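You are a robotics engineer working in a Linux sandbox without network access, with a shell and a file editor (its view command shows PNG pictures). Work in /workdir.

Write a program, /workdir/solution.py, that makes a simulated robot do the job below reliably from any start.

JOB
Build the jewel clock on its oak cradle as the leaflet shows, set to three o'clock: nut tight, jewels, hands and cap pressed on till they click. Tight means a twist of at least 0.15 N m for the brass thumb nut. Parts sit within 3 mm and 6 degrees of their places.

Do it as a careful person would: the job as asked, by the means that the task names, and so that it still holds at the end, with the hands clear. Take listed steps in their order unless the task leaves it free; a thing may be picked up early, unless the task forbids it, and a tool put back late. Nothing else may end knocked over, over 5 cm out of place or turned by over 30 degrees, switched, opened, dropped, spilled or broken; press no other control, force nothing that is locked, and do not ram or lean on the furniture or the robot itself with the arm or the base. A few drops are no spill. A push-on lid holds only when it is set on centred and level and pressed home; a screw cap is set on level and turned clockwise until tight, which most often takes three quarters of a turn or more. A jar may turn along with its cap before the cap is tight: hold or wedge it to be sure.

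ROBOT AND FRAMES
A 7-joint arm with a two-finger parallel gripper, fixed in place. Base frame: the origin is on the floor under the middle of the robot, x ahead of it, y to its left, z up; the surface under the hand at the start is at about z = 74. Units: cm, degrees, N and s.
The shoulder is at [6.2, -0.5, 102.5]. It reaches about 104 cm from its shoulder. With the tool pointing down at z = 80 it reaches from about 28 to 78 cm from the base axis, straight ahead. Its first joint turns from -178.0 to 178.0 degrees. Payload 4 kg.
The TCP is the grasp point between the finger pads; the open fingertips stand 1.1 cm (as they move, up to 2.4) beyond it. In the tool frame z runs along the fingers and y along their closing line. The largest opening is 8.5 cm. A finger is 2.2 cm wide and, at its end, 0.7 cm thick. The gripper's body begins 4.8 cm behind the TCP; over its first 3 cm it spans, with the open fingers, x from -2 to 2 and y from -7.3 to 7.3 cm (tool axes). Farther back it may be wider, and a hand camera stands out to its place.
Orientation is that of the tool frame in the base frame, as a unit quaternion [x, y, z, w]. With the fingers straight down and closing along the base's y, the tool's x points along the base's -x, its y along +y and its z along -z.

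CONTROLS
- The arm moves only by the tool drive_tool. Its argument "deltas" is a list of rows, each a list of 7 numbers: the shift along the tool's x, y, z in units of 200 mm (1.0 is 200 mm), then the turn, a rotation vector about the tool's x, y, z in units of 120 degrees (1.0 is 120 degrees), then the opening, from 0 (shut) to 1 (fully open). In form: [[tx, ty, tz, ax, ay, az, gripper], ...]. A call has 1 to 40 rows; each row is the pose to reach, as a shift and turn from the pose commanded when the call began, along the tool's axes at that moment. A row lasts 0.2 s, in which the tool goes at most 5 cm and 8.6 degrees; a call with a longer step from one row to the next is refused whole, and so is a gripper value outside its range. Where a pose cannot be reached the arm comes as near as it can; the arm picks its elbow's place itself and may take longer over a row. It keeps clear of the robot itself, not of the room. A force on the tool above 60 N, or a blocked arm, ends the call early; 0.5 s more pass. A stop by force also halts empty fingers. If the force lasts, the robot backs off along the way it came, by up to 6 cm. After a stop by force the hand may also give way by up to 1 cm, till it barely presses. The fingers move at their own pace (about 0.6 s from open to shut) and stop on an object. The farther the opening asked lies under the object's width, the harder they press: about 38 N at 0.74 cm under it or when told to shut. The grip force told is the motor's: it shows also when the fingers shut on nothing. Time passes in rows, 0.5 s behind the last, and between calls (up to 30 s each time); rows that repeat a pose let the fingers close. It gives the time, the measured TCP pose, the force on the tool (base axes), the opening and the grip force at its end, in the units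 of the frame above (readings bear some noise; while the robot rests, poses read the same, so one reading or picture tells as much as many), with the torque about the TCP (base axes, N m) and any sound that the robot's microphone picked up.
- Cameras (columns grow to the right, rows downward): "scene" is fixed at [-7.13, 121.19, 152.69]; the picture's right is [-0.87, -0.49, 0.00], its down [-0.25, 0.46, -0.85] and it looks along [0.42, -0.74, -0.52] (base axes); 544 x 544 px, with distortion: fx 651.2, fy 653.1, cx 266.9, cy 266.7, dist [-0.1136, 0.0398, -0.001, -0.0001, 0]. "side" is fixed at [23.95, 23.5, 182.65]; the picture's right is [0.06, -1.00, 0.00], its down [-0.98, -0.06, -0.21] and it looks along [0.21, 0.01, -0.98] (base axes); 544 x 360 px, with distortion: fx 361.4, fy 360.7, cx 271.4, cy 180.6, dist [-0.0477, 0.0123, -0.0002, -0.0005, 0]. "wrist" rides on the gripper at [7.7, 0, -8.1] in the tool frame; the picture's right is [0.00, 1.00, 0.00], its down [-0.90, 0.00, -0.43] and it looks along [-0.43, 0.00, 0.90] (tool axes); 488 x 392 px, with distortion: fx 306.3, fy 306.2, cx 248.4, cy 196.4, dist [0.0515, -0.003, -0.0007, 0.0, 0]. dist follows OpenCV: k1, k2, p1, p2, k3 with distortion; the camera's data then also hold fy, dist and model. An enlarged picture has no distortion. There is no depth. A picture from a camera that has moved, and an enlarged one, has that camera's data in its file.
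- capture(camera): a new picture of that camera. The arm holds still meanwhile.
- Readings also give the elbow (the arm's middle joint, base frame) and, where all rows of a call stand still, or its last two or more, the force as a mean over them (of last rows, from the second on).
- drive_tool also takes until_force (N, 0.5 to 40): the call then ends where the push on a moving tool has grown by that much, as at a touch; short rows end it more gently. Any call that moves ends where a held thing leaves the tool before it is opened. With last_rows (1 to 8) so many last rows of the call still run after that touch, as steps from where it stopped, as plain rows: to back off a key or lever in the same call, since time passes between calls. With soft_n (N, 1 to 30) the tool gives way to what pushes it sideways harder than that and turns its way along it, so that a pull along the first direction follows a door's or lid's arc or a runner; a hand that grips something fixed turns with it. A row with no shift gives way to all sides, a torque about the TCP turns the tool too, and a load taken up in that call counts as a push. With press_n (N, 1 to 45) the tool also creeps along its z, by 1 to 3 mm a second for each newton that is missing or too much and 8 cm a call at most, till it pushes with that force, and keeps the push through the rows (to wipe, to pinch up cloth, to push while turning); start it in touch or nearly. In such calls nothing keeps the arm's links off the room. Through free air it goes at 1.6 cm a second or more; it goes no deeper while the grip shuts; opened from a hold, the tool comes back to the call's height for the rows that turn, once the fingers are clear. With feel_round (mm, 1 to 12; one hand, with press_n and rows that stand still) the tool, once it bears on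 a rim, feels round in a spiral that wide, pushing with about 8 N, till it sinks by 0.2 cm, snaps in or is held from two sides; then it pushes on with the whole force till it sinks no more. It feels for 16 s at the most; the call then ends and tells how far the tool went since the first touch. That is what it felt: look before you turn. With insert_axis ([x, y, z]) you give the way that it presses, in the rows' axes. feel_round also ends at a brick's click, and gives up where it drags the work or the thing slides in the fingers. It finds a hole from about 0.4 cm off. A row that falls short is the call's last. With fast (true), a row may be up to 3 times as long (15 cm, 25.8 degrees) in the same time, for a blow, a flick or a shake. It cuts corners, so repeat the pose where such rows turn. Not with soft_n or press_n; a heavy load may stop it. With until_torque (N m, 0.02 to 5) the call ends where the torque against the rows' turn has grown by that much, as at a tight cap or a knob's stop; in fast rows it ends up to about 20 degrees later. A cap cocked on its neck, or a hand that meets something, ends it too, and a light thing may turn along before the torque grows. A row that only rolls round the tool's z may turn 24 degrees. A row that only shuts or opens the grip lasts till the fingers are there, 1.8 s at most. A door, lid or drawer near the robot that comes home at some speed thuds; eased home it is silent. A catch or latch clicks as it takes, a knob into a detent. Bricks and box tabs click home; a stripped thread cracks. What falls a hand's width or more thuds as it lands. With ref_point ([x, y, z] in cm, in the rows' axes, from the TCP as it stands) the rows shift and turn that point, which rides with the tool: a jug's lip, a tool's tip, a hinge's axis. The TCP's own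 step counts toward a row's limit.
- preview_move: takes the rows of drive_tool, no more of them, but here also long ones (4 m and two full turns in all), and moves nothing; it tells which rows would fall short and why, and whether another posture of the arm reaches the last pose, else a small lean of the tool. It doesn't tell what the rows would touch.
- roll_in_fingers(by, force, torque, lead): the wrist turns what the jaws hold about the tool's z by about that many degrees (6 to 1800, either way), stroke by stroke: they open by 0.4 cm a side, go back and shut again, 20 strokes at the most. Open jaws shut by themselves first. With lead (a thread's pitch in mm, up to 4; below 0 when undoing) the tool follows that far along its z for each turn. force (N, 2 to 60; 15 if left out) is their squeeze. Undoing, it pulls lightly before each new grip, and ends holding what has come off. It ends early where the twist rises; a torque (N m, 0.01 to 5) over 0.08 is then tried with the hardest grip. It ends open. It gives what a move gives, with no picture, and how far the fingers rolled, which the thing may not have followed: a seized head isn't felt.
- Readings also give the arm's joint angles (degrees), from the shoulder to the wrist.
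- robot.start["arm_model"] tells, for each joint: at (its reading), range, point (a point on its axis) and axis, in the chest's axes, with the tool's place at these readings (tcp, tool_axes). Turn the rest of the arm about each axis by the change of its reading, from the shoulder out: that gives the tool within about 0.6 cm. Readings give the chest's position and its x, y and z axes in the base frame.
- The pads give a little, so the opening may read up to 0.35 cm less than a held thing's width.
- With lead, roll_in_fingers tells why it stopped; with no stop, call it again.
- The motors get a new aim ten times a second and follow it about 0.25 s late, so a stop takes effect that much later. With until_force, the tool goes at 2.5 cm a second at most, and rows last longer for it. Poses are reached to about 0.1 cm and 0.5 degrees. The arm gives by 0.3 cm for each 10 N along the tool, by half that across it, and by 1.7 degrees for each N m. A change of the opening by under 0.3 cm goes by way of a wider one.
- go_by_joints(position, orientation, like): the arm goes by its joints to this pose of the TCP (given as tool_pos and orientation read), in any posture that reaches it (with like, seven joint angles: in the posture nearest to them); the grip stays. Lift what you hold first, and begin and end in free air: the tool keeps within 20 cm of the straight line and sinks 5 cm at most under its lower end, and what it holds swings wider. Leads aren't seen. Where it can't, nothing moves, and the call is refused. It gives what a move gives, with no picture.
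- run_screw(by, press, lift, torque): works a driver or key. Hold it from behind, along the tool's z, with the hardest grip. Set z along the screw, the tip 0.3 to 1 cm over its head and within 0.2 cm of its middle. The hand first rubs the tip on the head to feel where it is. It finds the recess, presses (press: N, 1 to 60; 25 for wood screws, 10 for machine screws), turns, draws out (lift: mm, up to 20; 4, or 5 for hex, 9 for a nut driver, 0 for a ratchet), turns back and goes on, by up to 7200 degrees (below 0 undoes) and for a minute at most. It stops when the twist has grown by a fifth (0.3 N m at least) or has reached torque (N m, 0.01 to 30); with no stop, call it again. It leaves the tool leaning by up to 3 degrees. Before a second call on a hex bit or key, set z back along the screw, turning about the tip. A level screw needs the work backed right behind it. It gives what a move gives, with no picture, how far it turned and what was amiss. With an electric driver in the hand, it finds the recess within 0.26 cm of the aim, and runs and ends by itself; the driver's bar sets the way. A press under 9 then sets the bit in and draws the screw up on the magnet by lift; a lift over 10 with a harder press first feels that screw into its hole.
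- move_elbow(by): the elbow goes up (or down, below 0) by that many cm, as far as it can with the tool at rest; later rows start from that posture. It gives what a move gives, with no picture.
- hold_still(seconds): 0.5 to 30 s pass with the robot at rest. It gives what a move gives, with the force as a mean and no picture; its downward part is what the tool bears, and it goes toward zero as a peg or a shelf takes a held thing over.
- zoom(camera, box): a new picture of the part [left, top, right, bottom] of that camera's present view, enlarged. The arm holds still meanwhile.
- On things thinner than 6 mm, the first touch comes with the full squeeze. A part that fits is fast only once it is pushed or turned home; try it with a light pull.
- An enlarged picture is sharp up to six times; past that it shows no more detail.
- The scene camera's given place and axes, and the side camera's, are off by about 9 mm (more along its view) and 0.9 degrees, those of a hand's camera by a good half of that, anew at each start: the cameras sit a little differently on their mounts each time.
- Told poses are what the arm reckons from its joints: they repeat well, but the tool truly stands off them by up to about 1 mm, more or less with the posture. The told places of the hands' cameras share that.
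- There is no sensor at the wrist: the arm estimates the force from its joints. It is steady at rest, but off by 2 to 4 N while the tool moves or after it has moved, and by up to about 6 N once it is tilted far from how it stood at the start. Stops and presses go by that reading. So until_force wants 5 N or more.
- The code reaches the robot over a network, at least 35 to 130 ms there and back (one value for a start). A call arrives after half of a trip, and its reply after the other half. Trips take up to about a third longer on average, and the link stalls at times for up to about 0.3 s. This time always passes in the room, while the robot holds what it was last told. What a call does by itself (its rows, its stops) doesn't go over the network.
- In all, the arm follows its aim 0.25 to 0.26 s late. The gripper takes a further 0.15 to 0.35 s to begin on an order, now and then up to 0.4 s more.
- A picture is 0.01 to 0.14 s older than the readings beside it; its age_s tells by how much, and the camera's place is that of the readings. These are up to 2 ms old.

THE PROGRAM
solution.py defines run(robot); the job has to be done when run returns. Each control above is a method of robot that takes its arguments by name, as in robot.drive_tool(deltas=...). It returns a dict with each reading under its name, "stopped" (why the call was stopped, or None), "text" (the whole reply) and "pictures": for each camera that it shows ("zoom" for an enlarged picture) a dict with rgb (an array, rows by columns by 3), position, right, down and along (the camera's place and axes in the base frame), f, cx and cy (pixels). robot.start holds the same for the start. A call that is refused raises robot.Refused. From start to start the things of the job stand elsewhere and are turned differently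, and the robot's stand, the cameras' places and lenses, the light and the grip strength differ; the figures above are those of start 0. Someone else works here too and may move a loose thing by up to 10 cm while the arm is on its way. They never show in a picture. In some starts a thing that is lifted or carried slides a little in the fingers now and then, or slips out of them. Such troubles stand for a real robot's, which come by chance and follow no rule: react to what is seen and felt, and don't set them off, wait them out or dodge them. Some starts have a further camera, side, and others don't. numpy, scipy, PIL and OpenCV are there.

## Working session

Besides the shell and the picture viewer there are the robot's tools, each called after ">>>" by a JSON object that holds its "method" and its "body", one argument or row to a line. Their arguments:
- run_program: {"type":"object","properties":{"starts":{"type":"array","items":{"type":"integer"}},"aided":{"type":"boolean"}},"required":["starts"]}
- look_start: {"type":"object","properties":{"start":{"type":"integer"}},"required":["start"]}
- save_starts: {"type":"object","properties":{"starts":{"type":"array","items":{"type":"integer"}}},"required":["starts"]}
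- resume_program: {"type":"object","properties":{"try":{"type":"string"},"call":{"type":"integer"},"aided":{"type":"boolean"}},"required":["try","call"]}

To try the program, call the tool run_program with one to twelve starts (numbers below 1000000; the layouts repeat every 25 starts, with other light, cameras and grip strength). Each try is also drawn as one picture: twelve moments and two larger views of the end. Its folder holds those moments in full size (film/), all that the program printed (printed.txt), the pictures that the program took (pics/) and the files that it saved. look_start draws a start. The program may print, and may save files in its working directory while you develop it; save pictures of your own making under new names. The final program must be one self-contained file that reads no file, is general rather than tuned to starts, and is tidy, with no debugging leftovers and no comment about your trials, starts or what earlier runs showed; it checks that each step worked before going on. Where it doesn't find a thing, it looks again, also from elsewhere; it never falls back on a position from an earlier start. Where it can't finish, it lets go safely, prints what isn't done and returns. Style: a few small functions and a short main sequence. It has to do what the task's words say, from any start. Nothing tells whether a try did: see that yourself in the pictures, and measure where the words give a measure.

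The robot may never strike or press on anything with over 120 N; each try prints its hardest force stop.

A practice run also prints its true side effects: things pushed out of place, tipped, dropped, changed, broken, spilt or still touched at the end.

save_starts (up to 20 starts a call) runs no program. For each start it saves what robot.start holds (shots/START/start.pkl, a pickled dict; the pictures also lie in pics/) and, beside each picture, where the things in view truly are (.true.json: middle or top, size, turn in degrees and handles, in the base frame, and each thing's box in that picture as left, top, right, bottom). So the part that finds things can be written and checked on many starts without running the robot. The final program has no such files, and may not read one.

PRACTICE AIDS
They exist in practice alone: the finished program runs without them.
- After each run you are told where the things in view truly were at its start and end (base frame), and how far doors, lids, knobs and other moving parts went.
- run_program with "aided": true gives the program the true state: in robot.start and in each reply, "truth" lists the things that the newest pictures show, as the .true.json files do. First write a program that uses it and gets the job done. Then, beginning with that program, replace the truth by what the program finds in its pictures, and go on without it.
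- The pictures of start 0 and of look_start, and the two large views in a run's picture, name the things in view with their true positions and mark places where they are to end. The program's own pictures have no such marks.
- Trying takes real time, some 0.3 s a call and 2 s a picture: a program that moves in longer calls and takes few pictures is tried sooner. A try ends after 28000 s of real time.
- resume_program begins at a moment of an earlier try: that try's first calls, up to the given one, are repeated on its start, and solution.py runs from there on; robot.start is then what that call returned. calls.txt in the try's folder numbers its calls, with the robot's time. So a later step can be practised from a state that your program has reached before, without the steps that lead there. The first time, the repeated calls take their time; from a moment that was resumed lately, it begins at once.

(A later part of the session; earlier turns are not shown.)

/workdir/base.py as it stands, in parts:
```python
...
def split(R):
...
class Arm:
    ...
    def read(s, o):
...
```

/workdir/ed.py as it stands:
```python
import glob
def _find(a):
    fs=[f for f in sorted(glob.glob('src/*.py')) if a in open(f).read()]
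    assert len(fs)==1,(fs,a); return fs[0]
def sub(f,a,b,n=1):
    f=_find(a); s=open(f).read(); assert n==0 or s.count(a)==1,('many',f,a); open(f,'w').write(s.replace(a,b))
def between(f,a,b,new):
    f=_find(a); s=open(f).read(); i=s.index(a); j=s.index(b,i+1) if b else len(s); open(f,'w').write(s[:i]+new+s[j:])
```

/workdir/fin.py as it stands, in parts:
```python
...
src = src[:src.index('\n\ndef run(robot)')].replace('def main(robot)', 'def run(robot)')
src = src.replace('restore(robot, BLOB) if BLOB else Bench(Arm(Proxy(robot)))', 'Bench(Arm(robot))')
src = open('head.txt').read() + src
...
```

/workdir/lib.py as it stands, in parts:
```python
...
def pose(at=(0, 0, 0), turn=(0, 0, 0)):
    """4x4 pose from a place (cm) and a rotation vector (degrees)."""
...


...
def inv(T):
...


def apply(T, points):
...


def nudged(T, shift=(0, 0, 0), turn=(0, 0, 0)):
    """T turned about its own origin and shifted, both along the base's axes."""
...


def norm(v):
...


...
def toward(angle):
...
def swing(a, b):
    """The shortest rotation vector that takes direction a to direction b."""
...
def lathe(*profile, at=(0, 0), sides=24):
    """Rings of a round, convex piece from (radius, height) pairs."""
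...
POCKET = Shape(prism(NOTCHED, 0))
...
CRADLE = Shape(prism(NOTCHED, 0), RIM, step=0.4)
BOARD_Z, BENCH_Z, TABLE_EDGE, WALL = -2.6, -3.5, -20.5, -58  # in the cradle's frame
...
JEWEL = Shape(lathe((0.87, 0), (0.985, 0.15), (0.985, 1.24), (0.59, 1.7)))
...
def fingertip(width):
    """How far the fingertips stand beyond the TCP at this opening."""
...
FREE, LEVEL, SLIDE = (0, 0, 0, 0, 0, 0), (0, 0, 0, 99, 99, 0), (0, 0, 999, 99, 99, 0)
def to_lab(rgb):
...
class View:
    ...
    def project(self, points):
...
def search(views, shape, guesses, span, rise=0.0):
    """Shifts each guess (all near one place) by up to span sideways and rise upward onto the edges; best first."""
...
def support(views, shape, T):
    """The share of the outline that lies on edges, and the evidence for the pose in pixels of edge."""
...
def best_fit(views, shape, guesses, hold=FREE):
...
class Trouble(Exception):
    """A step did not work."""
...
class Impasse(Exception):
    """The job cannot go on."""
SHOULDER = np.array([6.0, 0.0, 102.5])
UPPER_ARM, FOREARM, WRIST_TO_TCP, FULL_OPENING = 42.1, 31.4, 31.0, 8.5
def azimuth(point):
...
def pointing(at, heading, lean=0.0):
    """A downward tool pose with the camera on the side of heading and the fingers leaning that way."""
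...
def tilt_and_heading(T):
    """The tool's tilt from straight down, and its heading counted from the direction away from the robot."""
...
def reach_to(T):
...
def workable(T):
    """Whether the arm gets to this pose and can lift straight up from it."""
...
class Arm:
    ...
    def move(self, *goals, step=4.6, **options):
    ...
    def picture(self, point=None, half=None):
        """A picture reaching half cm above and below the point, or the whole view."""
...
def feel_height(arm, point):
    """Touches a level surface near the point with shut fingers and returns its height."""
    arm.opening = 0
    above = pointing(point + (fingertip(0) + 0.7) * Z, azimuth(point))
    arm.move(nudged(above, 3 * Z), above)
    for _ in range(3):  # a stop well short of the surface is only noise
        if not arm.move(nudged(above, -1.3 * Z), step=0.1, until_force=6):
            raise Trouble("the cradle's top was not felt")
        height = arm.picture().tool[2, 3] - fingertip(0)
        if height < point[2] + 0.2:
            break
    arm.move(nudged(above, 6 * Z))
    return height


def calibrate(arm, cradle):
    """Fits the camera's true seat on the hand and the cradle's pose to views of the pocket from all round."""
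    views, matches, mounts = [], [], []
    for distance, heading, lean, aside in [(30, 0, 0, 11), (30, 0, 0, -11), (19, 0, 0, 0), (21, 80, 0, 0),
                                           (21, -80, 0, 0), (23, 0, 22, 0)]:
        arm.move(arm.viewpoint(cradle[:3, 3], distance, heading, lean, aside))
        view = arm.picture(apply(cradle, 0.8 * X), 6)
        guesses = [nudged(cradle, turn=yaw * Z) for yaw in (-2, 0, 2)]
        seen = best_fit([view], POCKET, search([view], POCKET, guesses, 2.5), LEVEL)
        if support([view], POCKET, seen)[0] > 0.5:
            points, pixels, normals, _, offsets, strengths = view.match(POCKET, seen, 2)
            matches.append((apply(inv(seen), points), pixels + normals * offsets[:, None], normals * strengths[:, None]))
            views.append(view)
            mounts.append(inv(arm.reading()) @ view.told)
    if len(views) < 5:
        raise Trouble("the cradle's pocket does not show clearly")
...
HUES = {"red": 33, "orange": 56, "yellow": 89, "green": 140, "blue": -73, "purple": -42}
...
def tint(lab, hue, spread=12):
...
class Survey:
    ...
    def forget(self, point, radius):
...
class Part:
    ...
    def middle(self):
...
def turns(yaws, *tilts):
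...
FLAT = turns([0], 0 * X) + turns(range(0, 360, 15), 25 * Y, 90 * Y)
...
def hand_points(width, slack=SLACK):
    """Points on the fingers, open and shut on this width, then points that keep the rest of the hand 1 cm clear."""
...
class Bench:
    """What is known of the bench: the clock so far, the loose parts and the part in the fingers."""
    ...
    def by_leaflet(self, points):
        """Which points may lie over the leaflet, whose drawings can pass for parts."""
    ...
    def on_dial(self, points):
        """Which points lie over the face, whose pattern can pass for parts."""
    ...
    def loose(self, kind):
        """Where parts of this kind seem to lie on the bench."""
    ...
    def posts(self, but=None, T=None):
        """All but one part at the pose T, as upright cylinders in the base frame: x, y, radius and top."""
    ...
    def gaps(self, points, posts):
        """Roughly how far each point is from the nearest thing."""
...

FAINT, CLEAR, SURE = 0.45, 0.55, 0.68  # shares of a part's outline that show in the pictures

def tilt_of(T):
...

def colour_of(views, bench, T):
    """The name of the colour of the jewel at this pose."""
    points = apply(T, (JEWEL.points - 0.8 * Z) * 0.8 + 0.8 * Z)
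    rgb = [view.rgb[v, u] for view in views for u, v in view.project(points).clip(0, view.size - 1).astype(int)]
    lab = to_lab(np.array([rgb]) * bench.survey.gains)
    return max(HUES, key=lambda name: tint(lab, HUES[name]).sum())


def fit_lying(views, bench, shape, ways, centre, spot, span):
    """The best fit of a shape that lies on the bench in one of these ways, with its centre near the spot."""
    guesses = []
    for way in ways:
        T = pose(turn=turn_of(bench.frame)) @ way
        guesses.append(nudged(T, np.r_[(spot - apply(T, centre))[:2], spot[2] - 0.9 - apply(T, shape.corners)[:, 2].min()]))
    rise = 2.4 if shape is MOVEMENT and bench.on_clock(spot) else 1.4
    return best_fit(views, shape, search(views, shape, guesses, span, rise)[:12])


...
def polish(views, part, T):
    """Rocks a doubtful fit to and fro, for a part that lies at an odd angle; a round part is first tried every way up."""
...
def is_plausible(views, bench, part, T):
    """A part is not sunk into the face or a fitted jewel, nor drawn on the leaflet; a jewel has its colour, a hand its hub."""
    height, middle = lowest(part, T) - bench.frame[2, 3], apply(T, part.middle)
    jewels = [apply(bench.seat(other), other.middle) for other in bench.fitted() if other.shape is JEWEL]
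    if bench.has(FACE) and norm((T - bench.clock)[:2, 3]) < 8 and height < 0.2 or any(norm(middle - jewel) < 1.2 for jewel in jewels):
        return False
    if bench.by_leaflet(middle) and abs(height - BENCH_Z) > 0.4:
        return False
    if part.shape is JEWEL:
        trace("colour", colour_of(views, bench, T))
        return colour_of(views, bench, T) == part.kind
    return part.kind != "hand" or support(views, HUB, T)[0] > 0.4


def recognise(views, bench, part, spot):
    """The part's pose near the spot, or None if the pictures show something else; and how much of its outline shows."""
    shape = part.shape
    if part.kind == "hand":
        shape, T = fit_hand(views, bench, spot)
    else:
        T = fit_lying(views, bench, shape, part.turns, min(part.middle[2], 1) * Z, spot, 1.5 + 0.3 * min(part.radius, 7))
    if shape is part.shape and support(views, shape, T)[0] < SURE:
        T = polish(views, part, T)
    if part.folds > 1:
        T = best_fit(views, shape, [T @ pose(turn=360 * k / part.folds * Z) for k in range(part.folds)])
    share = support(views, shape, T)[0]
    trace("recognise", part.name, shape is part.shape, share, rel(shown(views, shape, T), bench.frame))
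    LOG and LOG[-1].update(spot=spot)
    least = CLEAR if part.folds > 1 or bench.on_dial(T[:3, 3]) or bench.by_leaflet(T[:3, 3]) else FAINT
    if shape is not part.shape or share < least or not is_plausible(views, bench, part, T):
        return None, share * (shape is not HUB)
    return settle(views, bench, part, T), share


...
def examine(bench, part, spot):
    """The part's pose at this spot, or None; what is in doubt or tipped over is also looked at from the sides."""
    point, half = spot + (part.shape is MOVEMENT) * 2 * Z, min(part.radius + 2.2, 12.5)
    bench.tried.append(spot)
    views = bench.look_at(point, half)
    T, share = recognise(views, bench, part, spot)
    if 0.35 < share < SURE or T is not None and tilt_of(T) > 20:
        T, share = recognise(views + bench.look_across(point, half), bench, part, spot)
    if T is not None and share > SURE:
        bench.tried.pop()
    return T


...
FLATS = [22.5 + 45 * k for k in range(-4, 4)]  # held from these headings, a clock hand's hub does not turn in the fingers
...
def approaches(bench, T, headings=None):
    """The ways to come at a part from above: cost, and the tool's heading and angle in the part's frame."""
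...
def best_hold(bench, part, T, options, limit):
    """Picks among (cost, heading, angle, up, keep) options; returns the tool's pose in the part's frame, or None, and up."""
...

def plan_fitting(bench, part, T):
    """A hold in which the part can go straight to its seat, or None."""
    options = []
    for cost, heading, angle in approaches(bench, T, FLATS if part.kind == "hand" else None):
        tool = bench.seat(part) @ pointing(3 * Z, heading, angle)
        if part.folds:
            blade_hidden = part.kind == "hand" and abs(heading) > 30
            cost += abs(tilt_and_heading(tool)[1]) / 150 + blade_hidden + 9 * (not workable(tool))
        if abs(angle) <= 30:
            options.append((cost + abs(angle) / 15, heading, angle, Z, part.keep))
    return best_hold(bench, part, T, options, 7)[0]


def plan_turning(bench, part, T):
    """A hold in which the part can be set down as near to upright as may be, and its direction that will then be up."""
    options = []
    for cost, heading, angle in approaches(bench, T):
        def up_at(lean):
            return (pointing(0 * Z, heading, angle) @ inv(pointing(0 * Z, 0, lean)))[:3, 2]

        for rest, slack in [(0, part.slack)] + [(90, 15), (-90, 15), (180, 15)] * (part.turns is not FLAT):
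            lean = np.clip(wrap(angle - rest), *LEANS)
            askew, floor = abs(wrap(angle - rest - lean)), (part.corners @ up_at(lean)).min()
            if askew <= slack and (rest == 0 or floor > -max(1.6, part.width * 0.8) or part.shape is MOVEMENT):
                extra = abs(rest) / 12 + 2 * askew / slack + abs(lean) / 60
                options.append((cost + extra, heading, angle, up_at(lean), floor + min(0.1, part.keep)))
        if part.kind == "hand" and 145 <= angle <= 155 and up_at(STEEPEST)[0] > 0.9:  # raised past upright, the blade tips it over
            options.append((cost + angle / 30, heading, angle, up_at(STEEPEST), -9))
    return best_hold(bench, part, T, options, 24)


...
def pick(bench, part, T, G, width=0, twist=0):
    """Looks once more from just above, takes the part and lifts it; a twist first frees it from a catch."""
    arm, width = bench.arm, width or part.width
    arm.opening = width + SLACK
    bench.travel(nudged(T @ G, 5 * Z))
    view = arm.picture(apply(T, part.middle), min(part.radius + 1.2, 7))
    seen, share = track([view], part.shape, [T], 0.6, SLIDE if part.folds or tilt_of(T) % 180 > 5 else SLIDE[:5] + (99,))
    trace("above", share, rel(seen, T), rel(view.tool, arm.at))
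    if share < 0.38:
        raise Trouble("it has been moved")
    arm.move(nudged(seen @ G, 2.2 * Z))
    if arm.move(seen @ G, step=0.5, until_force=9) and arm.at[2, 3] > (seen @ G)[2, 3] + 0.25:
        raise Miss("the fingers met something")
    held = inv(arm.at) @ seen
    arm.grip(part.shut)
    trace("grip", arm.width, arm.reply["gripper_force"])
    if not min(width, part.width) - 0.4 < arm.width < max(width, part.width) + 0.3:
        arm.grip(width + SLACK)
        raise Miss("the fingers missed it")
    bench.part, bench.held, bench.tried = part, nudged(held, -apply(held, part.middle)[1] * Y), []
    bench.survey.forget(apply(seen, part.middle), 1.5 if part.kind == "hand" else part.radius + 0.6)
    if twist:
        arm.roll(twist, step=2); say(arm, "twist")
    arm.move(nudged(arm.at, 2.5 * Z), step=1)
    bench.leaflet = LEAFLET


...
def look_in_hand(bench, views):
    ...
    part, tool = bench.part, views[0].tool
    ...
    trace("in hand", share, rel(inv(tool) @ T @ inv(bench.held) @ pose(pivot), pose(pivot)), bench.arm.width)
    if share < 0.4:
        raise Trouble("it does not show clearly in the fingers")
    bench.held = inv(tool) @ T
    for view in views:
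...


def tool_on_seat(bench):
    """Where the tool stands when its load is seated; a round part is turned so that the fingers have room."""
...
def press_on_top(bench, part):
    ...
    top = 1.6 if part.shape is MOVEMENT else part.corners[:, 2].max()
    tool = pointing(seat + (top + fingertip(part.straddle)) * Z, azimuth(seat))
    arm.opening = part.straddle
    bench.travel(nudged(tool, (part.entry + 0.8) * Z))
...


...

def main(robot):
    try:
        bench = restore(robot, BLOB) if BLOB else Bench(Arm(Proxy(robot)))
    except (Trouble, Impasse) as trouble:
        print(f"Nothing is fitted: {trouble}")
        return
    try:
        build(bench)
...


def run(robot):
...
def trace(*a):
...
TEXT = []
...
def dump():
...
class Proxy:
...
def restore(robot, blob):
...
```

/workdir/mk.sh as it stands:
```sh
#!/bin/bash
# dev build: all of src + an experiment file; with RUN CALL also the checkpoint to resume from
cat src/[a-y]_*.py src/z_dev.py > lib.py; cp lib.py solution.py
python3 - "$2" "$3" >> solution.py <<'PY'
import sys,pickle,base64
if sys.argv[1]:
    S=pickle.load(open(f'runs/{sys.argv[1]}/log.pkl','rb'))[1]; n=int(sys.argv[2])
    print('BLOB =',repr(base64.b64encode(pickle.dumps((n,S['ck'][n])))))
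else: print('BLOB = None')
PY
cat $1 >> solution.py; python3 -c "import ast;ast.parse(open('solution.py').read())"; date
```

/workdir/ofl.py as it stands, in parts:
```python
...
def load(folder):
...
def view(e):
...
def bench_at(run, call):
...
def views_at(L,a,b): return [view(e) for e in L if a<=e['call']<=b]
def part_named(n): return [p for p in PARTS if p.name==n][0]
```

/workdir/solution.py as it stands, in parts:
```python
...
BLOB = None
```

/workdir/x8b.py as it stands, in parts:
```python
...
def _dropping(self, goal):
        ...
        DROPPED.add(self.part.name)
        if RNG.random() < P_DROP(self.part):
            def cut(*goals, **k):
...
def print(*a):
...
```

```bash
cd /workdir && python3 - <<'E'
from ed import *
between('',"def polish(views, part, T):","def is_plausible",'''def polish(views, part, T):
    """Rocks a doubtful fit to and fro, for a part that lies at an odd angle."""
    pivot = min(part.middle[2], 1) * Z
    for _ in range(2):
        guesses = [T @ pose(pivot, turn) @ pose(-pivot) for turn in product((0, -8, 8), repeat=3)]
        T = best_fit(views, part.shape, search(views, part.shape, guesses, 0.6, 0.6)[:5] + [T])
    return T


''')
between('',"FLAT = turns([0]","ASKEW = [",'''FLAT = turns([0], 0 * X) + turns(range(0, 360, 15), *np.outer((22, 45, 68, 90), Y))
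TUMBLED = FLAT + turns([0], 180 * X) + turns(range(0, 360, 15), *np.outer((112, 133, 157), Y))
''')
E
./mk.sh x0.py; python3 t27.py; cat > t28.py <<'E'
# re-run all recognitions of round parts (and hands) on logged pictures; compare with what was accepted
from ofl import *
import re,sys,time
from multiprocessing import Pool
def job(run):
    L,S=load(run); out=[]
    if 'ck' not in S: return out
    lines=[l for l in open(run+'/trace.txt').read().split('\n') if l]; first=None
    for i,l in enumerate(lines):
        t=l.split(); call=int(t[0][1:-1])
        if t[1]=='try': first=call
        if t[1]!='recognise': continue
        m=re.search(r'recognise (.*) (True|False) ([\d.]+) \[(.*)\]',l); p=part_named(m[1])
        if p.folds>1 or (p.kind=='hand')!=(sys.argv[1]=='hand'): continue
        nx=[x.split()[1] for x in lines[i+1:i+5] if x.split()[1] not in('colour','hub')]
        ck=max(c for c in S['ck'] if c<=call)
        class R: start={}; Refused=Exception
        b=restore(R,base64.b64encode(pickle.dumps((ck,S['ck'][ck]))))
        es=[e for e in L if first<e['call']<=call]; spot=[e['spot'] for e in es if 'spot' in e][-1]
        V=[view(e) for e in es]; TEXT.clear()
        T,share=recognise(V,b,p,spot); v=np.array(m[4].split(),float); old=b.frame@pose(v[:3],v[3:])
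        ok=bool(nx) and nx[0]=='hold'; again=bool(nx) and nx[0]=='recognise'
        d=None if T is None else (round(norm(apply(T,p.middle)-apply(old,p.middle)),2),round(norm(swing(T[:3,2],old[:3,2]))),round(tilt_of(T)))
        out.append((run[5:],call,p.name,len(V),float(m[3]),round(share,2),'ok' if ok else 'again' if again else 'no',d,v[:2].round(1).tolist()))
    return out
runs=[r for a in sys.argv[2:] for r in sorted(glob.glob(f'runs/{a}*'))]
with Pool(2) as P: R=[x for o in P.map(job,runs,1) for x in o]
pickle.dump(R,open('cache/t28.pkl','wb'))
for x in R:
    if x[6]=='ok' and (x[7] is None or x[7][0]>0.2 or x[7][1]>8) or x[6]=='no' and (x[7] is not None or x[5]>0.36) or x[6]=='again' and x[7] is not None and x[7][1]>8: print(x)
print(len(R), 'lowest accepted', sorted((x[5],x[2]) for x in R if x[6]=='ok')[:12])
E
time timeout 570 python3 t28.py round 035
```

```text
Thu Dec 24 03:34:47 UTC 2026
['[490] recognise orange jewel at 7 True 0.81 [-18.78 -10.63  -1.81 111.36  92.8  -52.99]', '[490] colour orange'] 1.4
  tilt 132.63223844037054 low -3.396217707021151
   [490] hold 0.0 8.49 [np.float64(186.2480642695316), -90] 42.63 86.92
['[490] recognise orange jewel at 7 True 0.65 [-18.79 -10.63  -1.85 119.98  75.86 -46.89]', '[490] colour orange'] 3.3
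  tilt 132.72210298087728 low -3.4389651723833907
   [490] hold 0.0 8.49 [np.float64(171.3016753985024), -90] 42.72 86.88
['[490] recognise orange jewel at 7 True 0.6 [-18.79 -10.62  -1.85 109.18  96.83 -54.27]', '[490] colour orange'] 3.2
  tilt 132.77432631647986 low -3.4398825635821595
   [490] hold 0.0 8.49 [np.float64(189.86183461448815), -90] 42.77 86.82
['[490] recognise orange jewel at 7 True 0.6 [-18.81 -10.61  -1.89 108.77  97.06 -54.19]', '[490] colour orange'] 3.2
  tilt 132.70759897901 low -3.473228789757499
   [490] hold 0.0 8.49 [np.float64(189.841999594264), -90] 42.71 87.19
['[129] recognise nut True 0.69 [ -16.19    8.72   -2.88   62.36   -3.71 -161.97]'] 0.9
  tilt 42.11324563129225 low -3.6698705752975798
   [129] hold 0.65 0.52 [np.float64(173.1654771407318), 0] 42.11 -14.48
['[129] recognise nut True 0.65 [ -16.13    8.74   -2.68   62.18   -6.89 -152.32]'] 1.9
  tilt 44.23798402960686 low -3.5109275709450003
   [129] hold 0.55 0.52 [np.float64(165.3986129926372), 0] 44.24 -12.58
('035_start14', 494, 'orange jewel at 7', 2, 0.4, np.float64(0.81), 'again', (np.float64(0.02), 52, 133), [-18.9, -10.4])
('035_start14', 499, 'orange jewel at 7', 4, 0.32, np.float64(0.65), 'no', (np.float64(0.04), 48, 133), [-18.9, -10.4])
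('035_start14', 508, 'orange jewel at 7', 2, 0.4, np.float64(0.8), 'again', (np.float64(0.05), 51, 133), [-18.9, -10.4])
('035_start14', 515, 'orange jewel at 7', 4, 0.32, np.float64(0.61), 'no', (np.float64(0.05), 48, 133), [-18.9, -10.4])
('035_start14', 524, 'orange jewel at 7', 2, 0.37, np.float64(0.72), 'again', (np.float64(0.02), 52, 133), [-19.0, -10.4])
('035_start14', 529, 'orange jewel at 7', 4, 0.3, np.float64(0.59), 'no', (np.float64(0.02), 44, 133), [-19.0, -10.4])
('035_start14', 538, 'orange jewel at 7', 4, 0.46, np.float64(0.46), 'no', None, [-6.1, 3.5])
('035_start14', 559, 'orange jewel at 7', 2, 0.29, np.float64(0.41), 'no', None, [-11.4, 24.5])
('035_start14', 563, 'orange jewel at 7', 2, 0.28, np.float64(0.39), 'no', None, [-11.8, 23.6])
('035_start14', 567, 'orange jewel at 7', 2, 0.4, np.float64(0.77), 'again', (np.float64(0.04), 52, 133), [-19.0, -10.4])
('035_start14', 574, 'orange jewel at 7', 4, 0.3, np.float64(0.66), 'no', (np.float64(0.03), 46, 133), [-19.0, -10.4])
('035_start14', 578, 'orange jewel at 7', 2, 0.28, np.float64(0.38), 'no', None, [4.5, -7.8])
('035_start14', 606, 'orange jewel at 7', 4, 0.44, np.float64(0.45), 'no', None, [-6.1, 3.6])
('035_start14', 610, 'orange jewel at 7', 2, 0.43, np.float64(0.47), 'no', None, [26.4, -12.4])
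('035_start14', 614, 'orange jewel at 7', 2, 0.3, np.float64(0.37), 'no', None, [27.8, 7.2])
('035_start14', 618, 'orange jewel at 7', 2, 0.36, np.float64(0.44), 'no', None, [26.2, 15.2])
('035_start14', 639, 'orange jewel at 7', 2, 0.35, np.float64(0.43), 'no', None, [26.3, 13.2])
('035_start14', 643, 'orange jewel at 7', 2, 0.41, np.float64(0.47), 'no', None, [27.7, 5.8])
('035_start14', 647, 'orange jewel at 7', 2, 0.4, np.float64(0.45), 'no', None, [27.4, 2.7])
('035_start14', 651, 'orange jewel at 7', 2, 0.4, np.float64(0.77), 'again', (np.float64(0.01), 51, 133), [-18.9, -10.4])
('035_start14', 658, 'orange jewel at 7', 4, 0.3, np.float64(0.52), 'no', (np.float64(0.06), 47, 133), [-18.9, -10.4])
('035_start17', 151, 'nut', 2, 0.47, np.float64(0.68), 'again', (np.float64(0.18), 13, 42), [-16.4, 8.8])
('035_start17', 156, 'nut', 4, 0.42, np.float64(0.66), 'no', (np.float64(0.26), 13, 43), [-16.4, 8.8])
('035_start17', 166, 'nut', 2, 0.28, np.float64(0.39), 'no', None, [15.2, 14.6])
('035_start17', 192, 'nut', 2, 0.34, np.float64(0.44), 'no', None, [11.3, 0.0])
('035_start17', 249, 'nut', 2, 0.35, np.float64(0.44), 'no', None, [-2.2, -38.1])
('035_start17', 253, 'nut', 2, 0.21, np.float64(0.41), 'no', None, [-5.3, -9.2])
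('035_start17', 287, 'nut', 2, 0.29, np.float64(0.37), 'no', None, [3.5, -7.3])
('035_start18', 157, 'nut', 2, 0.22, np.float64(0.4), 'no', None, [9.9, 9.9])
('035_start18', 477, 'blue jewel at 4', 2, 0.79, np.float64(0.79), 'ok', (np.float64(0.23), 1, 0), [2.2, -27.5])
('035_start19', 124, 'nut', 2, 0.34, np.float64(0.43), 'no', None, [-17.1, 9.0])
('035_start21', 695, 'purple jewel at 11', 4, 0.45, np.float64(0.45), 'no', (np.float64(0.08), 0, 0), [8.1, -17.0])
266 lowest accepted [(np.float64(0.48), 'orange jewel at 7'), (np.float64(0.49), 'blue jewel at 10'), (np.float64(0.49), 'orange jewel at 1'), (np.float64(0.49), 'yellow jewel at 2'), (np.float64(0.5), 'green jewel at 3'), (np.float64(0.5), 'green jewel at 9'), (np.float64(0.51), 'blue jewel at 10'), (np.float64(0.51), 'orange jewel at 7'), (np.float64(0.51), 'purple jewel at 11'), (np.float64(0.52), 'blue jewel at 10'), (np.float64(0.52), 'green jewel at 3'), (np.float64(0.53), 'blue jewel at 4')]
real	8m8.756s
user	16m2.734s
sys	0m1.291s
```

```bash
cd /workdir && python3 - <<'E'
from ed import *
sub('',"FAINT, CLEAR, SURE = 0.45, 0.55, 0.68  # shares","FAINT, FAIR, CLEAR, SURE = 0.33, 0.48, 0.55, 0.68  # shares")
between('',"def colour_of(views, bench, T):","def fit_lying",'''def tints_at(views, bench, points):
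    """How strongly each of the jewels' colours shows at these points."""
    rgb = [view.rgb[v, u] for view in views for u, v in view.project(points).clip(0, view.size - 1).astype(int)]
    lab = to_lab(np.array([rgb]) * bench.survey.gains)
    return {name: tint(lab, hue).mean() for name, hue in HUES.items()}


def colour_of(views, bench, T):
    """The name of the colour of the jewel at this pose, and whether it stands out from the ground around it."""
    inside = tints_at(views, bench, apply(T, (JEWEL.points - 0.8 * Z) * 0.8 + 0.8 * Z))
    around = tints_at(views, bench, apply(T, 0.8 * Z) + lathe((2, 0))[0])
    name = max(HUES, key=inside.get); trace("colour", name, inside[name], around[name])
    return name, inside[name] > 2 * around[name] + 5


''')
sub('','''        trace("colour", colour_of(views, bench, T))
        return colour_of(views, bench, T) == part.kind''','''        return colour_of(views, bench, T)[0] == part.kind''')
sub('','''    least = CLEAR if part.folds > 1 or bench.on_dial(T[:3, 3]) or bench.by_leaflet(T[:3, 3]) else FAINT
''','''    vivid = shape is JEWEL and colour_of(views, bench, T)[1]
    least = CLEAR if part.folds > 1 or bench.on_dial(T[:3, 3]) or bench.by_leaflet(T[:3, 3]) else FAINT if vivid else FAIR
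''')
sub('',"    if 0.35 < share < SURE or","    if FAINT < share < SURE or")
sub('',"    if share < 0.38:\n","    if share < FAINT:\n")
sub('',"    if share < 0.4:\n        raise Trouble(\"it does not show","    if share < FAINT:\n        raise Trouble(\"it does not show")
between('',"    above = pointing(point + (fingertip(0) + 0.7) * Z","def calibrate",'''    above = pointing(point + (fingertip(0) + 0.8) * Z, azimuth(point))
    arm.move(nudged(above, 3 * Z), above)
    for _ in range(4):  # a stop well short of the surface is only noise
        felt = arm.move(nudged(above, -2.2 * Z), step=0.1, until_force=6)
        height = arm.picture().tool[2, 3] - fingertip(0)
        if height < point[2] + 0.2:
            break
    arm.move(nudged(above, 6 * Z))
    if not felt:
        raise Trouble("the cradle's top was not felt")
    return height


''')
between('',"def plan_fitting(bench, part, T):","def plan_turning",'''def plan_fitting(bench, part, T):
    """A hold in which the part can go straight to its seat, or None."""
    seat, options = bench.seat(part), []

    @cache
    def cost_at_seat(heading, angle):
        tool = nudged(seat @ pointing(3 * Z, heading, angle), 2 * toward(azimuth(seat[:3, 3])))  # with reach to spare
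        return abs(tilt_and_heading(tool)[1]) / 150 + 9 * (not workable(tool))

    for cost, heading, angle in approaches(bench, T, FLATS if part.kind == "hand" else None):
        if abs(angle) <= 30:
            blade_hidden = part.kind == "hand" and abs(heading) > 30
            cost += min(cost_at_seat(spin, angle) for spin in ([heading] if part.folds else range(0, 360, 15)))
            options.append((cost + blade_hidden + abs(angle) / 15, heading, angle, Z, part.keep))
    return best_hold(bench, part, T, options, 7)[0]


''')
sub('','''    tool = pointing(seat + (top + fingertip(part.straddle)) * Z, azimuth(seat))
''','''    tools = [pointing(seat + top * Z, azimuth(seat), lean) @ pose(-fingertip(part.straddle) * Z) for lean in (0, 8)]
    tool = max(tools, key=workable)
''')
E
./mk.sh x0.py; cat > t29.py <<'E'
from ofl import *
import lib,time
for run,ck in [('035_start17',129),('035_start22',349)]:
    b,L=bench_at(run,ck); print(run, b.frame[:3,3])
    used={}
    while b.todo:
        p=b.todo[0]; sp=b.loose(p.kind)
        if not len(sp): print(p.name,'no spot'); b.todo.pop(0); continue
        s=sp[0]; loc=apply(inv(b.frame),s); fl=BOARD_Z if abs(loc[0])<16 and abs(loc[1])<40 else BENCH_Z
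        T=pose(np.r_[s[:2],b.frame[2,3]+fl],70*Z); t=time.time()
        G=plan_fitting(b,p,T); out=TEXT[-1]
        if G is not None:
            b.part=p;b.held=inv(G); tool=tool_on_seat(b); pads=hand_points(p.width,0.8)[0]
            out+=f' | seat reach {norm(reach_to(tool)):.1f} work {workable(tool)} head {tilt_and_heading(tool)[1]:.0f} gap {b.gaps(apply(tool,pads),b.posts()).min():.2f}'
        print(p.name,round(norm((s-SHOULDER)[:2])),out.replace('np.float64',''),round(time.time()-t,1)); b.part=None
        b.survey.forget(s,1.6); b.todo.pop(0)
E
python3 t29.py
cat > t30.py <<'E'
from ofl import *
import re
for run,pairs in [('035_start21',[(432,'yellow'),(454,'green'),(530,'orange'),(640,'blue'),(695,'purple')]),('035_start15',[(431,'orange'),(412,'orange')]),('035_start14',[(559,'orange'),(563,'orange'),(578,'orange'),(439,'blue')]),('035_start18',[(459,'green'),(535,'orange')])]:
    L,S=load('runs/'+run); tr=open(f'runs/{run}/trace.txt').read()
    for call,col in pairs:
        ck=max(c for c in S['ck'] if c<=call)
        class R: start={}; Refused=Exception
        b=restore(R,base64.b64encode(pickle.dumps((ck,S['ck'][ck]))))
        v=np.array(re.search(rf'\[{call}\] recognise .* \[(.*)\]',tr)[1].split(),float)
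        print(run,call,col,colour_of(views_at(L,call-3,call),b,b.frame@pose(v[:3],v[3:])),TEXT[-1])
E
python3 t30.py
```

```text
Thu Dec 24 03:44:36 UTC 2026
035_start17 [49.59 48.78 77.41]
nut 54 [129] hold 0.63 0.03 [(320.01379965177716), 0] 0.0 -1.55 | seat reach 66.3 work True head 2 gap 0.15 0.4
red jewel at 12 67 [129] hold 1.77 0.81 [(305.01379965177716), 10] 10.0 -3.7 | seat reach 67.3 work True head 2 gap 0.19 1.5
orange jewel at 1 48 [129] hold 1.77 0.77 [(335.01379965177716), 10] 10.0 1.22 | seat reach 68.5 work True head 50 gap 0.19 1.6
yellow jewel at 2 54 [129] hold 1.52 0.41 [(335.01379965177716), 5] 5.0 1.79 | seat reach 66.9 work True head 22 gap 0.18 1.3
green jewel at 3 81 [129] hold 1.96 1.57 [(335.01379965177716), 20] 20.0 -2.95 | seat reach 55.4 work True head 8 gap 0.17 0.6
blue jewel at 4 67 [129] hold 1.34 0.04 [(320.01379965177716), 0] 0.0 -3.88 | seat reach 62.6 work True head 7 gap 0.14 1.2
purple jewel at 5 58 [129] hold 1.34 0.04 [(320.01379965177716), 0] 0.0 5.53 | seat reach 60.0 work True head -10 gap 0.14 1.3
red jewel at 6 55 [129] hold 1.34 0.04 [(305.01379965177716), 0] 0.0 3.28 | seat reach 59.1 work True head -43 gap 0.14 1.3
orange jewel at 7 68 [129] hold 1.34 0.05 [(305.01379965177716), 0] 0.0 0.5 | seat reach 60.4 work True head 43 gap 0.14 1.1
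yellow jewel at 8 55 [129] hold 1.34 0.06 [(320.01379965177716), 0] 0.0 -2.59 | seat reach 63.3 work True head 11 gap 0.14 1.2
green jewel at 9 86 [129] hold 2.15 2.38 [(305.01379965177716), 30] 30.0 -5.91 | seat reach 50.5 work True head -4 gap 0.16 0.3
blue jewel at 10 61 [129] hold 1.52 0.45 [(305.01379965177716), 5] 5.0 3.72 | seat reach 67.3 work True head -3 gap 0.18 1.3
purple jewel at 11 50 [129] hold 1.77 0.83 [(320.01379965177716), 10] 10.0 4.22 | seat reach 68.5 work True head -46 gap 0.19 1.7
hour hand 80 [129] hold 1.42 2.63 [22.5, 25] 25.0 36.7 | seat reach 62.9 work True head -71 gap 0.04 0.1
minute hand 81 [129] hold 1.24 1.77 [-22.5, 20] 20.0 -10.28 | seat reach 57.0 work True head -26 gap 0.03 0.1
cap 62 [129] hold 0.61 0.06 [(305.01379965177716), 0] 0.0 -6.66 | seat reach 66.8 work True head 2 gap -0.13 0.3
035_start22 [52.95 45.28 77.46]
red jewel at 12 70 [349] hold 1.77 0.79 [(305.1270032974642), 10] 10.0 -3.11 | seat reach 67.3 work True head 6 gap 0.19 1.1
orange jewel at 1 71 [349] hold 1.77 0.8 [(320.1270032974642), 10] 10.0 2.12 | seat reach 68.9 work True head 54 gap 0.19 1.0
yellow jewel at 2 83 [349] hold 2.12 2.0 [(320.1270032974642), 25] 25.0 6.86 | seat reach 60.1 work True head 41 gap 0.19 0.4
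green jewel at 3 47 [349] hold 1.34 0.08 [(335.1270032974642), 0] 0.0 4.87 | seat reach 66.5 work True head -3 gap 0.14 1.1
blue jewel at 4 53 [349] hold 1.34 0.05 [(320.1270032974642), 0] 0.0 -1.59 | seat reach 62.9 work True head -3 gap 0.14 1.1
purple jewel at 5 76 [349] hold 1.81 1.41 [(290.1270032974642), 15] 15.0 -34.47 | seat reach 53.9 work True head -36 gap 0.15 1.4
red jewel at 6 52 [349] hold 1.34 0.02 [(335.1270032974642), 0] 0.0 -1.67 | seat reach 59.1 work True head -39 gap 0.14 1.2
orange jewel at 7 55 [349] hold 1.34 0.04 [(305.1270032974642), 0] 0.0 4.04 | seat reach 60.1 work True head 47 gap 0.14 1.1
yellow jewel at 8 60 [349] hold 1.34 0.06 [(305.1270032974642), 0] 0.0 -4.1 | seat reach 62.8 work True head 15 gap 0.14 1.1
green jewel at 9 63 [349] hold 1.34 0.08 [(305.1270032974642), 0] 0.0 6.75 | seat reach 66.3 work True head -0 gap 0.14 1.1
blue jewel at 10 71 [349] hold 1.52 0.44 [(305.1270032974642), 5] 5.0 4.31 | seat reach 66.9 work True head 1 gap 0.18 0.9
purple jewel at 11 60 [349] hold 1.77 0.82 [(320.1270032974642), 10] 10.0 5.46 | seat reach 68.0 work True head -42 gap 0.19 1.5
hour hand 81 [349] hold none 0.0
minute hand 65 [349] hold 0.56 0.38 [-22.5, 0] 0.0 35.34 | seat reach 66.5 work True head -22 gap -0.02 0.1
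cap 58 [349] hold 0.61 0.01 [(305.1270032974642), 0] 0.0 -1.46 | seat reach 66.6 work True head 6 gap -0.14 0.3
035_start21 432 yellow ('yellow', np.False_) [423] colour yellow 43.66 19.39
035_start21 454 green ('green', np.True_) [445] colour green 30.85 0.0
035_start21 530 orange ('orange', np.True_) [520] colour orange 42.25 0.7
035_start21 640 blue ('blue', np.True_) [631] colour blue 32.47 0.0
035_start21 695 purple ('purple', np.True_) [686] colour purple 27.42 0.0
035_start15 431 orange ('orange', np.True_) [422] colour orange 48.41 3.92
035_start15 412 orange ('orange', np.True_) [401] colour orange 49.55 0.94
035_start14 559 orange ('orange', np.False_) [490] colour orange 11.51 3.39
035_start14 563 orange ('orange', np.True_) [490] colour orange 11.9 3.2
035_start14 578 orange ('yellow', np.True_) [490] colour yellow 42.31 13.01
035_start14 439 blue ('blue', np.True_) [428] colour blue 18.86 0.0
035_start18 459 green ('green', np.True_) [450] colour green 35.14 0.0
035_start18 535 orange ('orange', np.True_) [526] colour orange 51.17 3.89
```

```bash
cd /workdir && python3 - <<'E'
from ed import *
sub('',"inside[name] > 2 * around[name] + 5","inside[name] > around[name] + 14")
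E
./mk.sh x0.py; cat > t31.py <<'E'
from ofl import *
from multiprocessing import Pool
def job(run):
    L,S=load(run)
    if 'ck' not in S: return run
    F=S['ck'][min(S['ck'])]['bench']['frame']; out=[]
    es=[e for e in L if not e['fix'][0,3]]
    for k,e in enumerate(es[:-1]):
        v=view(e); sh=POCKET if k>=len(es)-7 else CRADLE
        T=best_fit([v],sh,search([v],sh,[nudged(F,turn=y*Z) for y in (-2,0,2)],2.5),LEVEL); out.append(round(float(support([v],sh,T)[0]),2))
    return f'{run} {out} frame {F[:3,3]}'
with Pool(2) as P: print('\n'.join(P.map(job,sorted(glob.glob('runs/03[135]_*')))))
E
time python3 t31.py
```

```text
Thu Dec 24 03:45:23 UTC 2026
runs/031_start26 [0.81, 0.96, 0.94, 0.95, 0.96, 0.94, 0.98] frame [45.89 38.19 77.56]
runs/031_start28 [0.83, 0.95, 0.95, 0.93, 0.95, 0.92, 0.98] frame [59.51 24.38 77.4 ]
runs/031_start29 [0.82, 0.96, 0.93, 0.96, 0.97, 0.94, 0.98] frame [38.86 45.32 77.46]
runs/031_start30 [0.87, 0.96, 0.94, 0.96, 0.96, 0.95, 0.89] frame [42.44 48.76 77.57]
runs/031_start31 [0.85, 0.98, 0.98, 0.98, 0.97, 0.96, 0.99] frame [54.51 29.52 77.6 ]
runs/031_start32 [0.89, 0.94, 0.93, 0.93, 0.96, 0.95, 0.98] frame [49.45 41.62 77.48]
runs/031_start35 [0.88, 0.97, 0.95, 0.56, 0.96, 0.96, 0.69] frame [46.04 45.23 77.48]
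runs/031_start37 [0.8, 0.94, 0.91, 0.92, 0.94, 0.92, 0.97] frame [46.   45.25 77.5 ]
runs/033_start25 [0.73, 0.96, 0.95, 0.57, 0.63, 0.92, 0.77] frame [54.57 19.57 77.52]
runs/033_start33 [0.81, 0.97, 0.94, 0.96, 0.97, 0.95, 0.85] frame [59.51  4.59 77.49]
runs/033_start36 [0.84, 0.96, 0.95, 0.97, 0.97, 0.93, 0.98] frame [53.11 31.12 77.48]
runs/033_start51 [0.79, 0.96, 0.93, 0.95, 0.95, 0.93, 0.99] frame [46.02 38.08 77.44]
runs/033_start54 [0.86, 0.96, 0.96, 0.97, 0.97, 0.97, 0.99] frame [38.88 45.28 77.51]
runs/033_start56 [0.79, 0.97, 0.96, 0.95, 0.95, 0.94, 0.99] frame [54.38 29.56 77.53]
runs/035_start13 [0.85, 0.95, 0.94, 0.5, 0.96, 0.94, 0.56] frame [49.61 34.57 77.44]
runs/035_start14 [0.83, 0.95, 0.94, 0.93, 0.95, 0.94, 0.98] frame [59.46  4.49 77.48]
runs/035_start15 [0.87, 0.95, 0.94, 0.95, 0.96, 0.94, 0.98] frame [38.88 52.44 77.59]
runs/035_start16 [0.81, 0.96, 0.93, 0.94, 0.95, 0.94, 0.98] frame [42.49 41.75 77.47]
runs/035_start17 [0.94, 0.97, 0.94, 0.96, 0.97, 0.94, 0.98] frame [49.59 48.78 77.41]
runs/035_start18 [0.82, 0.94, 0.94, 0.93, 0.96, 0.95, 0.98] frame [42.53 41.76 77.42]
runs/035_start19 [0.88, 0.96, 0.92, 0.96, 0.96, 0.94, 0.98] frame [52.95 38.1  77.42]
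runs/035_start20 [0.88, 0.63, 0.49, 0.63, 0.58, 0.64, 0.95] frame [49.56 34.7  77.45]
runs/035_start21 [0.82, 0.95, 0.94, 0.94, 0.95, 0.93, 0.98] frame [45.91 45.31 77.5 ]
runs/035_start22 [0.8, 0.93, 0.92, 0.9, 0.93, 0.9, 0.98] frame [52.95 45.28 77.46]
runs/035_start23
runs/035_start24 [0.8, 0.95, 0.95, 0.94, 0.95, 0.93, 0.98] frame [59.47 24.58 77.48]
real	0m12.058s
user	0m22.712s
sys	0m0.705s
```

```bash
cd /workdir && python3 - <<'E'
from ed import *
sub('',"guesses = [nudged(cradle, turn=yaw * Z) for yaw in (-2, 0, 2)]","guesses = [nudged(cradle, rise * Z, yaw * Z) for rise in (-1, 0, 1) for yaw in (-2, 0, 2)]")
sub('','''def main(robot):
    try:
        bench = restore(robot, BLOB) if BLOB else Bench(Arm(Proxy(robot)))
    except (Trouble, Impasse) as trouble:
        print(f"Nothing is fitted: {trouble}")
        return
''','''def set_up(arm):
    for _ in range(3):
        try:
            return Bench(arm)
        except Trouble as trouble:
            print(f"Setting up: {trouble}")
    raise Impasse("the bench could not be measured")


def main(robot):
    try:
        bench = restore(robot, BLOB) if BLOB else set_up(Arm(Proxy(robot)))
    except Impasse as trouble:
        print(f"Nothing is fitted: {trouble}")
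        return
''')
sub('','''    views, matches, mounts = [], [], []
''','''    views, matches, mounts = [], [], []
    arm.opening = FULL_OPENING
''')
E
sed -i "s/else Bench(Arm(Proxy(robot)))', 'Bench(Arm(robot))')/else set_up(Arm(Proxy(robot)))', 'set_up(Arm(robot))')/" fin.py; grep -n set_up fin.py
sed -i 's/\[nudged(F,turn=y\*Z) for y in (-2,0,2)\]/[nudged(F,r*Z,y*Z) for r in (-1,0,1) for y in (-2,0,2)]/' t31.py; ./mk.sh x0.py; python3 t31.py | cut -c1-70 | grep -E "0\.[0-7][0-9]?[],]"
```

```text
23:src = src.replace('restore(robot, BLOB) if BLOB else set_up(Arm(Proxy(robot)))', 'set_up(Arm(robot))')
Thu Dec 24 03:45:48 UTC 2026
runs/033_start25 [0.73, 0.96, 0.95, 0.95, 0.96, 0.92, 0.98] frame [54.
runs/033_start51 [0.79, 0.96, 0.93, 0.95, 0.95, 0.93, 0.99] frame [46.
runs/033_start56 [0.79, 0.97, 0.96, 0.95, 0.95, 0.94, 0.99] frame [54.
runs/035_start20 [0.88, 0.97, 0.94, 0.67, 0.62, 0.64, 0.95] frame [49.
```

```bash
cd /workdir && sed -e 's/^P_DROP = .*/P_DROP = lambda part: 0.07 if part.shape is JEWEL else 0.7 if part.clicks else 0.15\nPLAIN = np.array([(49.5, 48.8), (53, 45.3), (59.5, 4.5)])/' -e 's/if RNG.random() < P_DROP(self.part):/if RNG.random() < P_DROP(self.part) and norm(PLAIN - self.frame[:2, 3]).min() > 1:/' x8b.py > x8c.py && ./mk.sh x8c.py && tail -26 solution.py | head -12; cp -r src old/src_036
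```

```text
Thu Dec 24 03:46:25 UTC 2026
# stress test: every part is let fall once somewhere on its way
DROPPED = set()
RNG = np.random.default_rng(int(time.time()))
P_DROP = lambda part: 0.07 if part.shape is JEWEL else 0.7 if part.clicks else 0.15
PLAIN = np.array([(49.5, 48.8), (53, 45.3), (59.5, 4.5)])
_travel = Bench.travel
def _dropping(self, goal):
    arm = self.arm
    if self.part and self.part.name not in DROPPED:
        DROPPED.add(self.part.name)
        if RNG.random() < P_DROP(self.part) and norm(PLAIN - self.frame[:2, 3]).min() > 1:
            def cut(*goals, **k):
```

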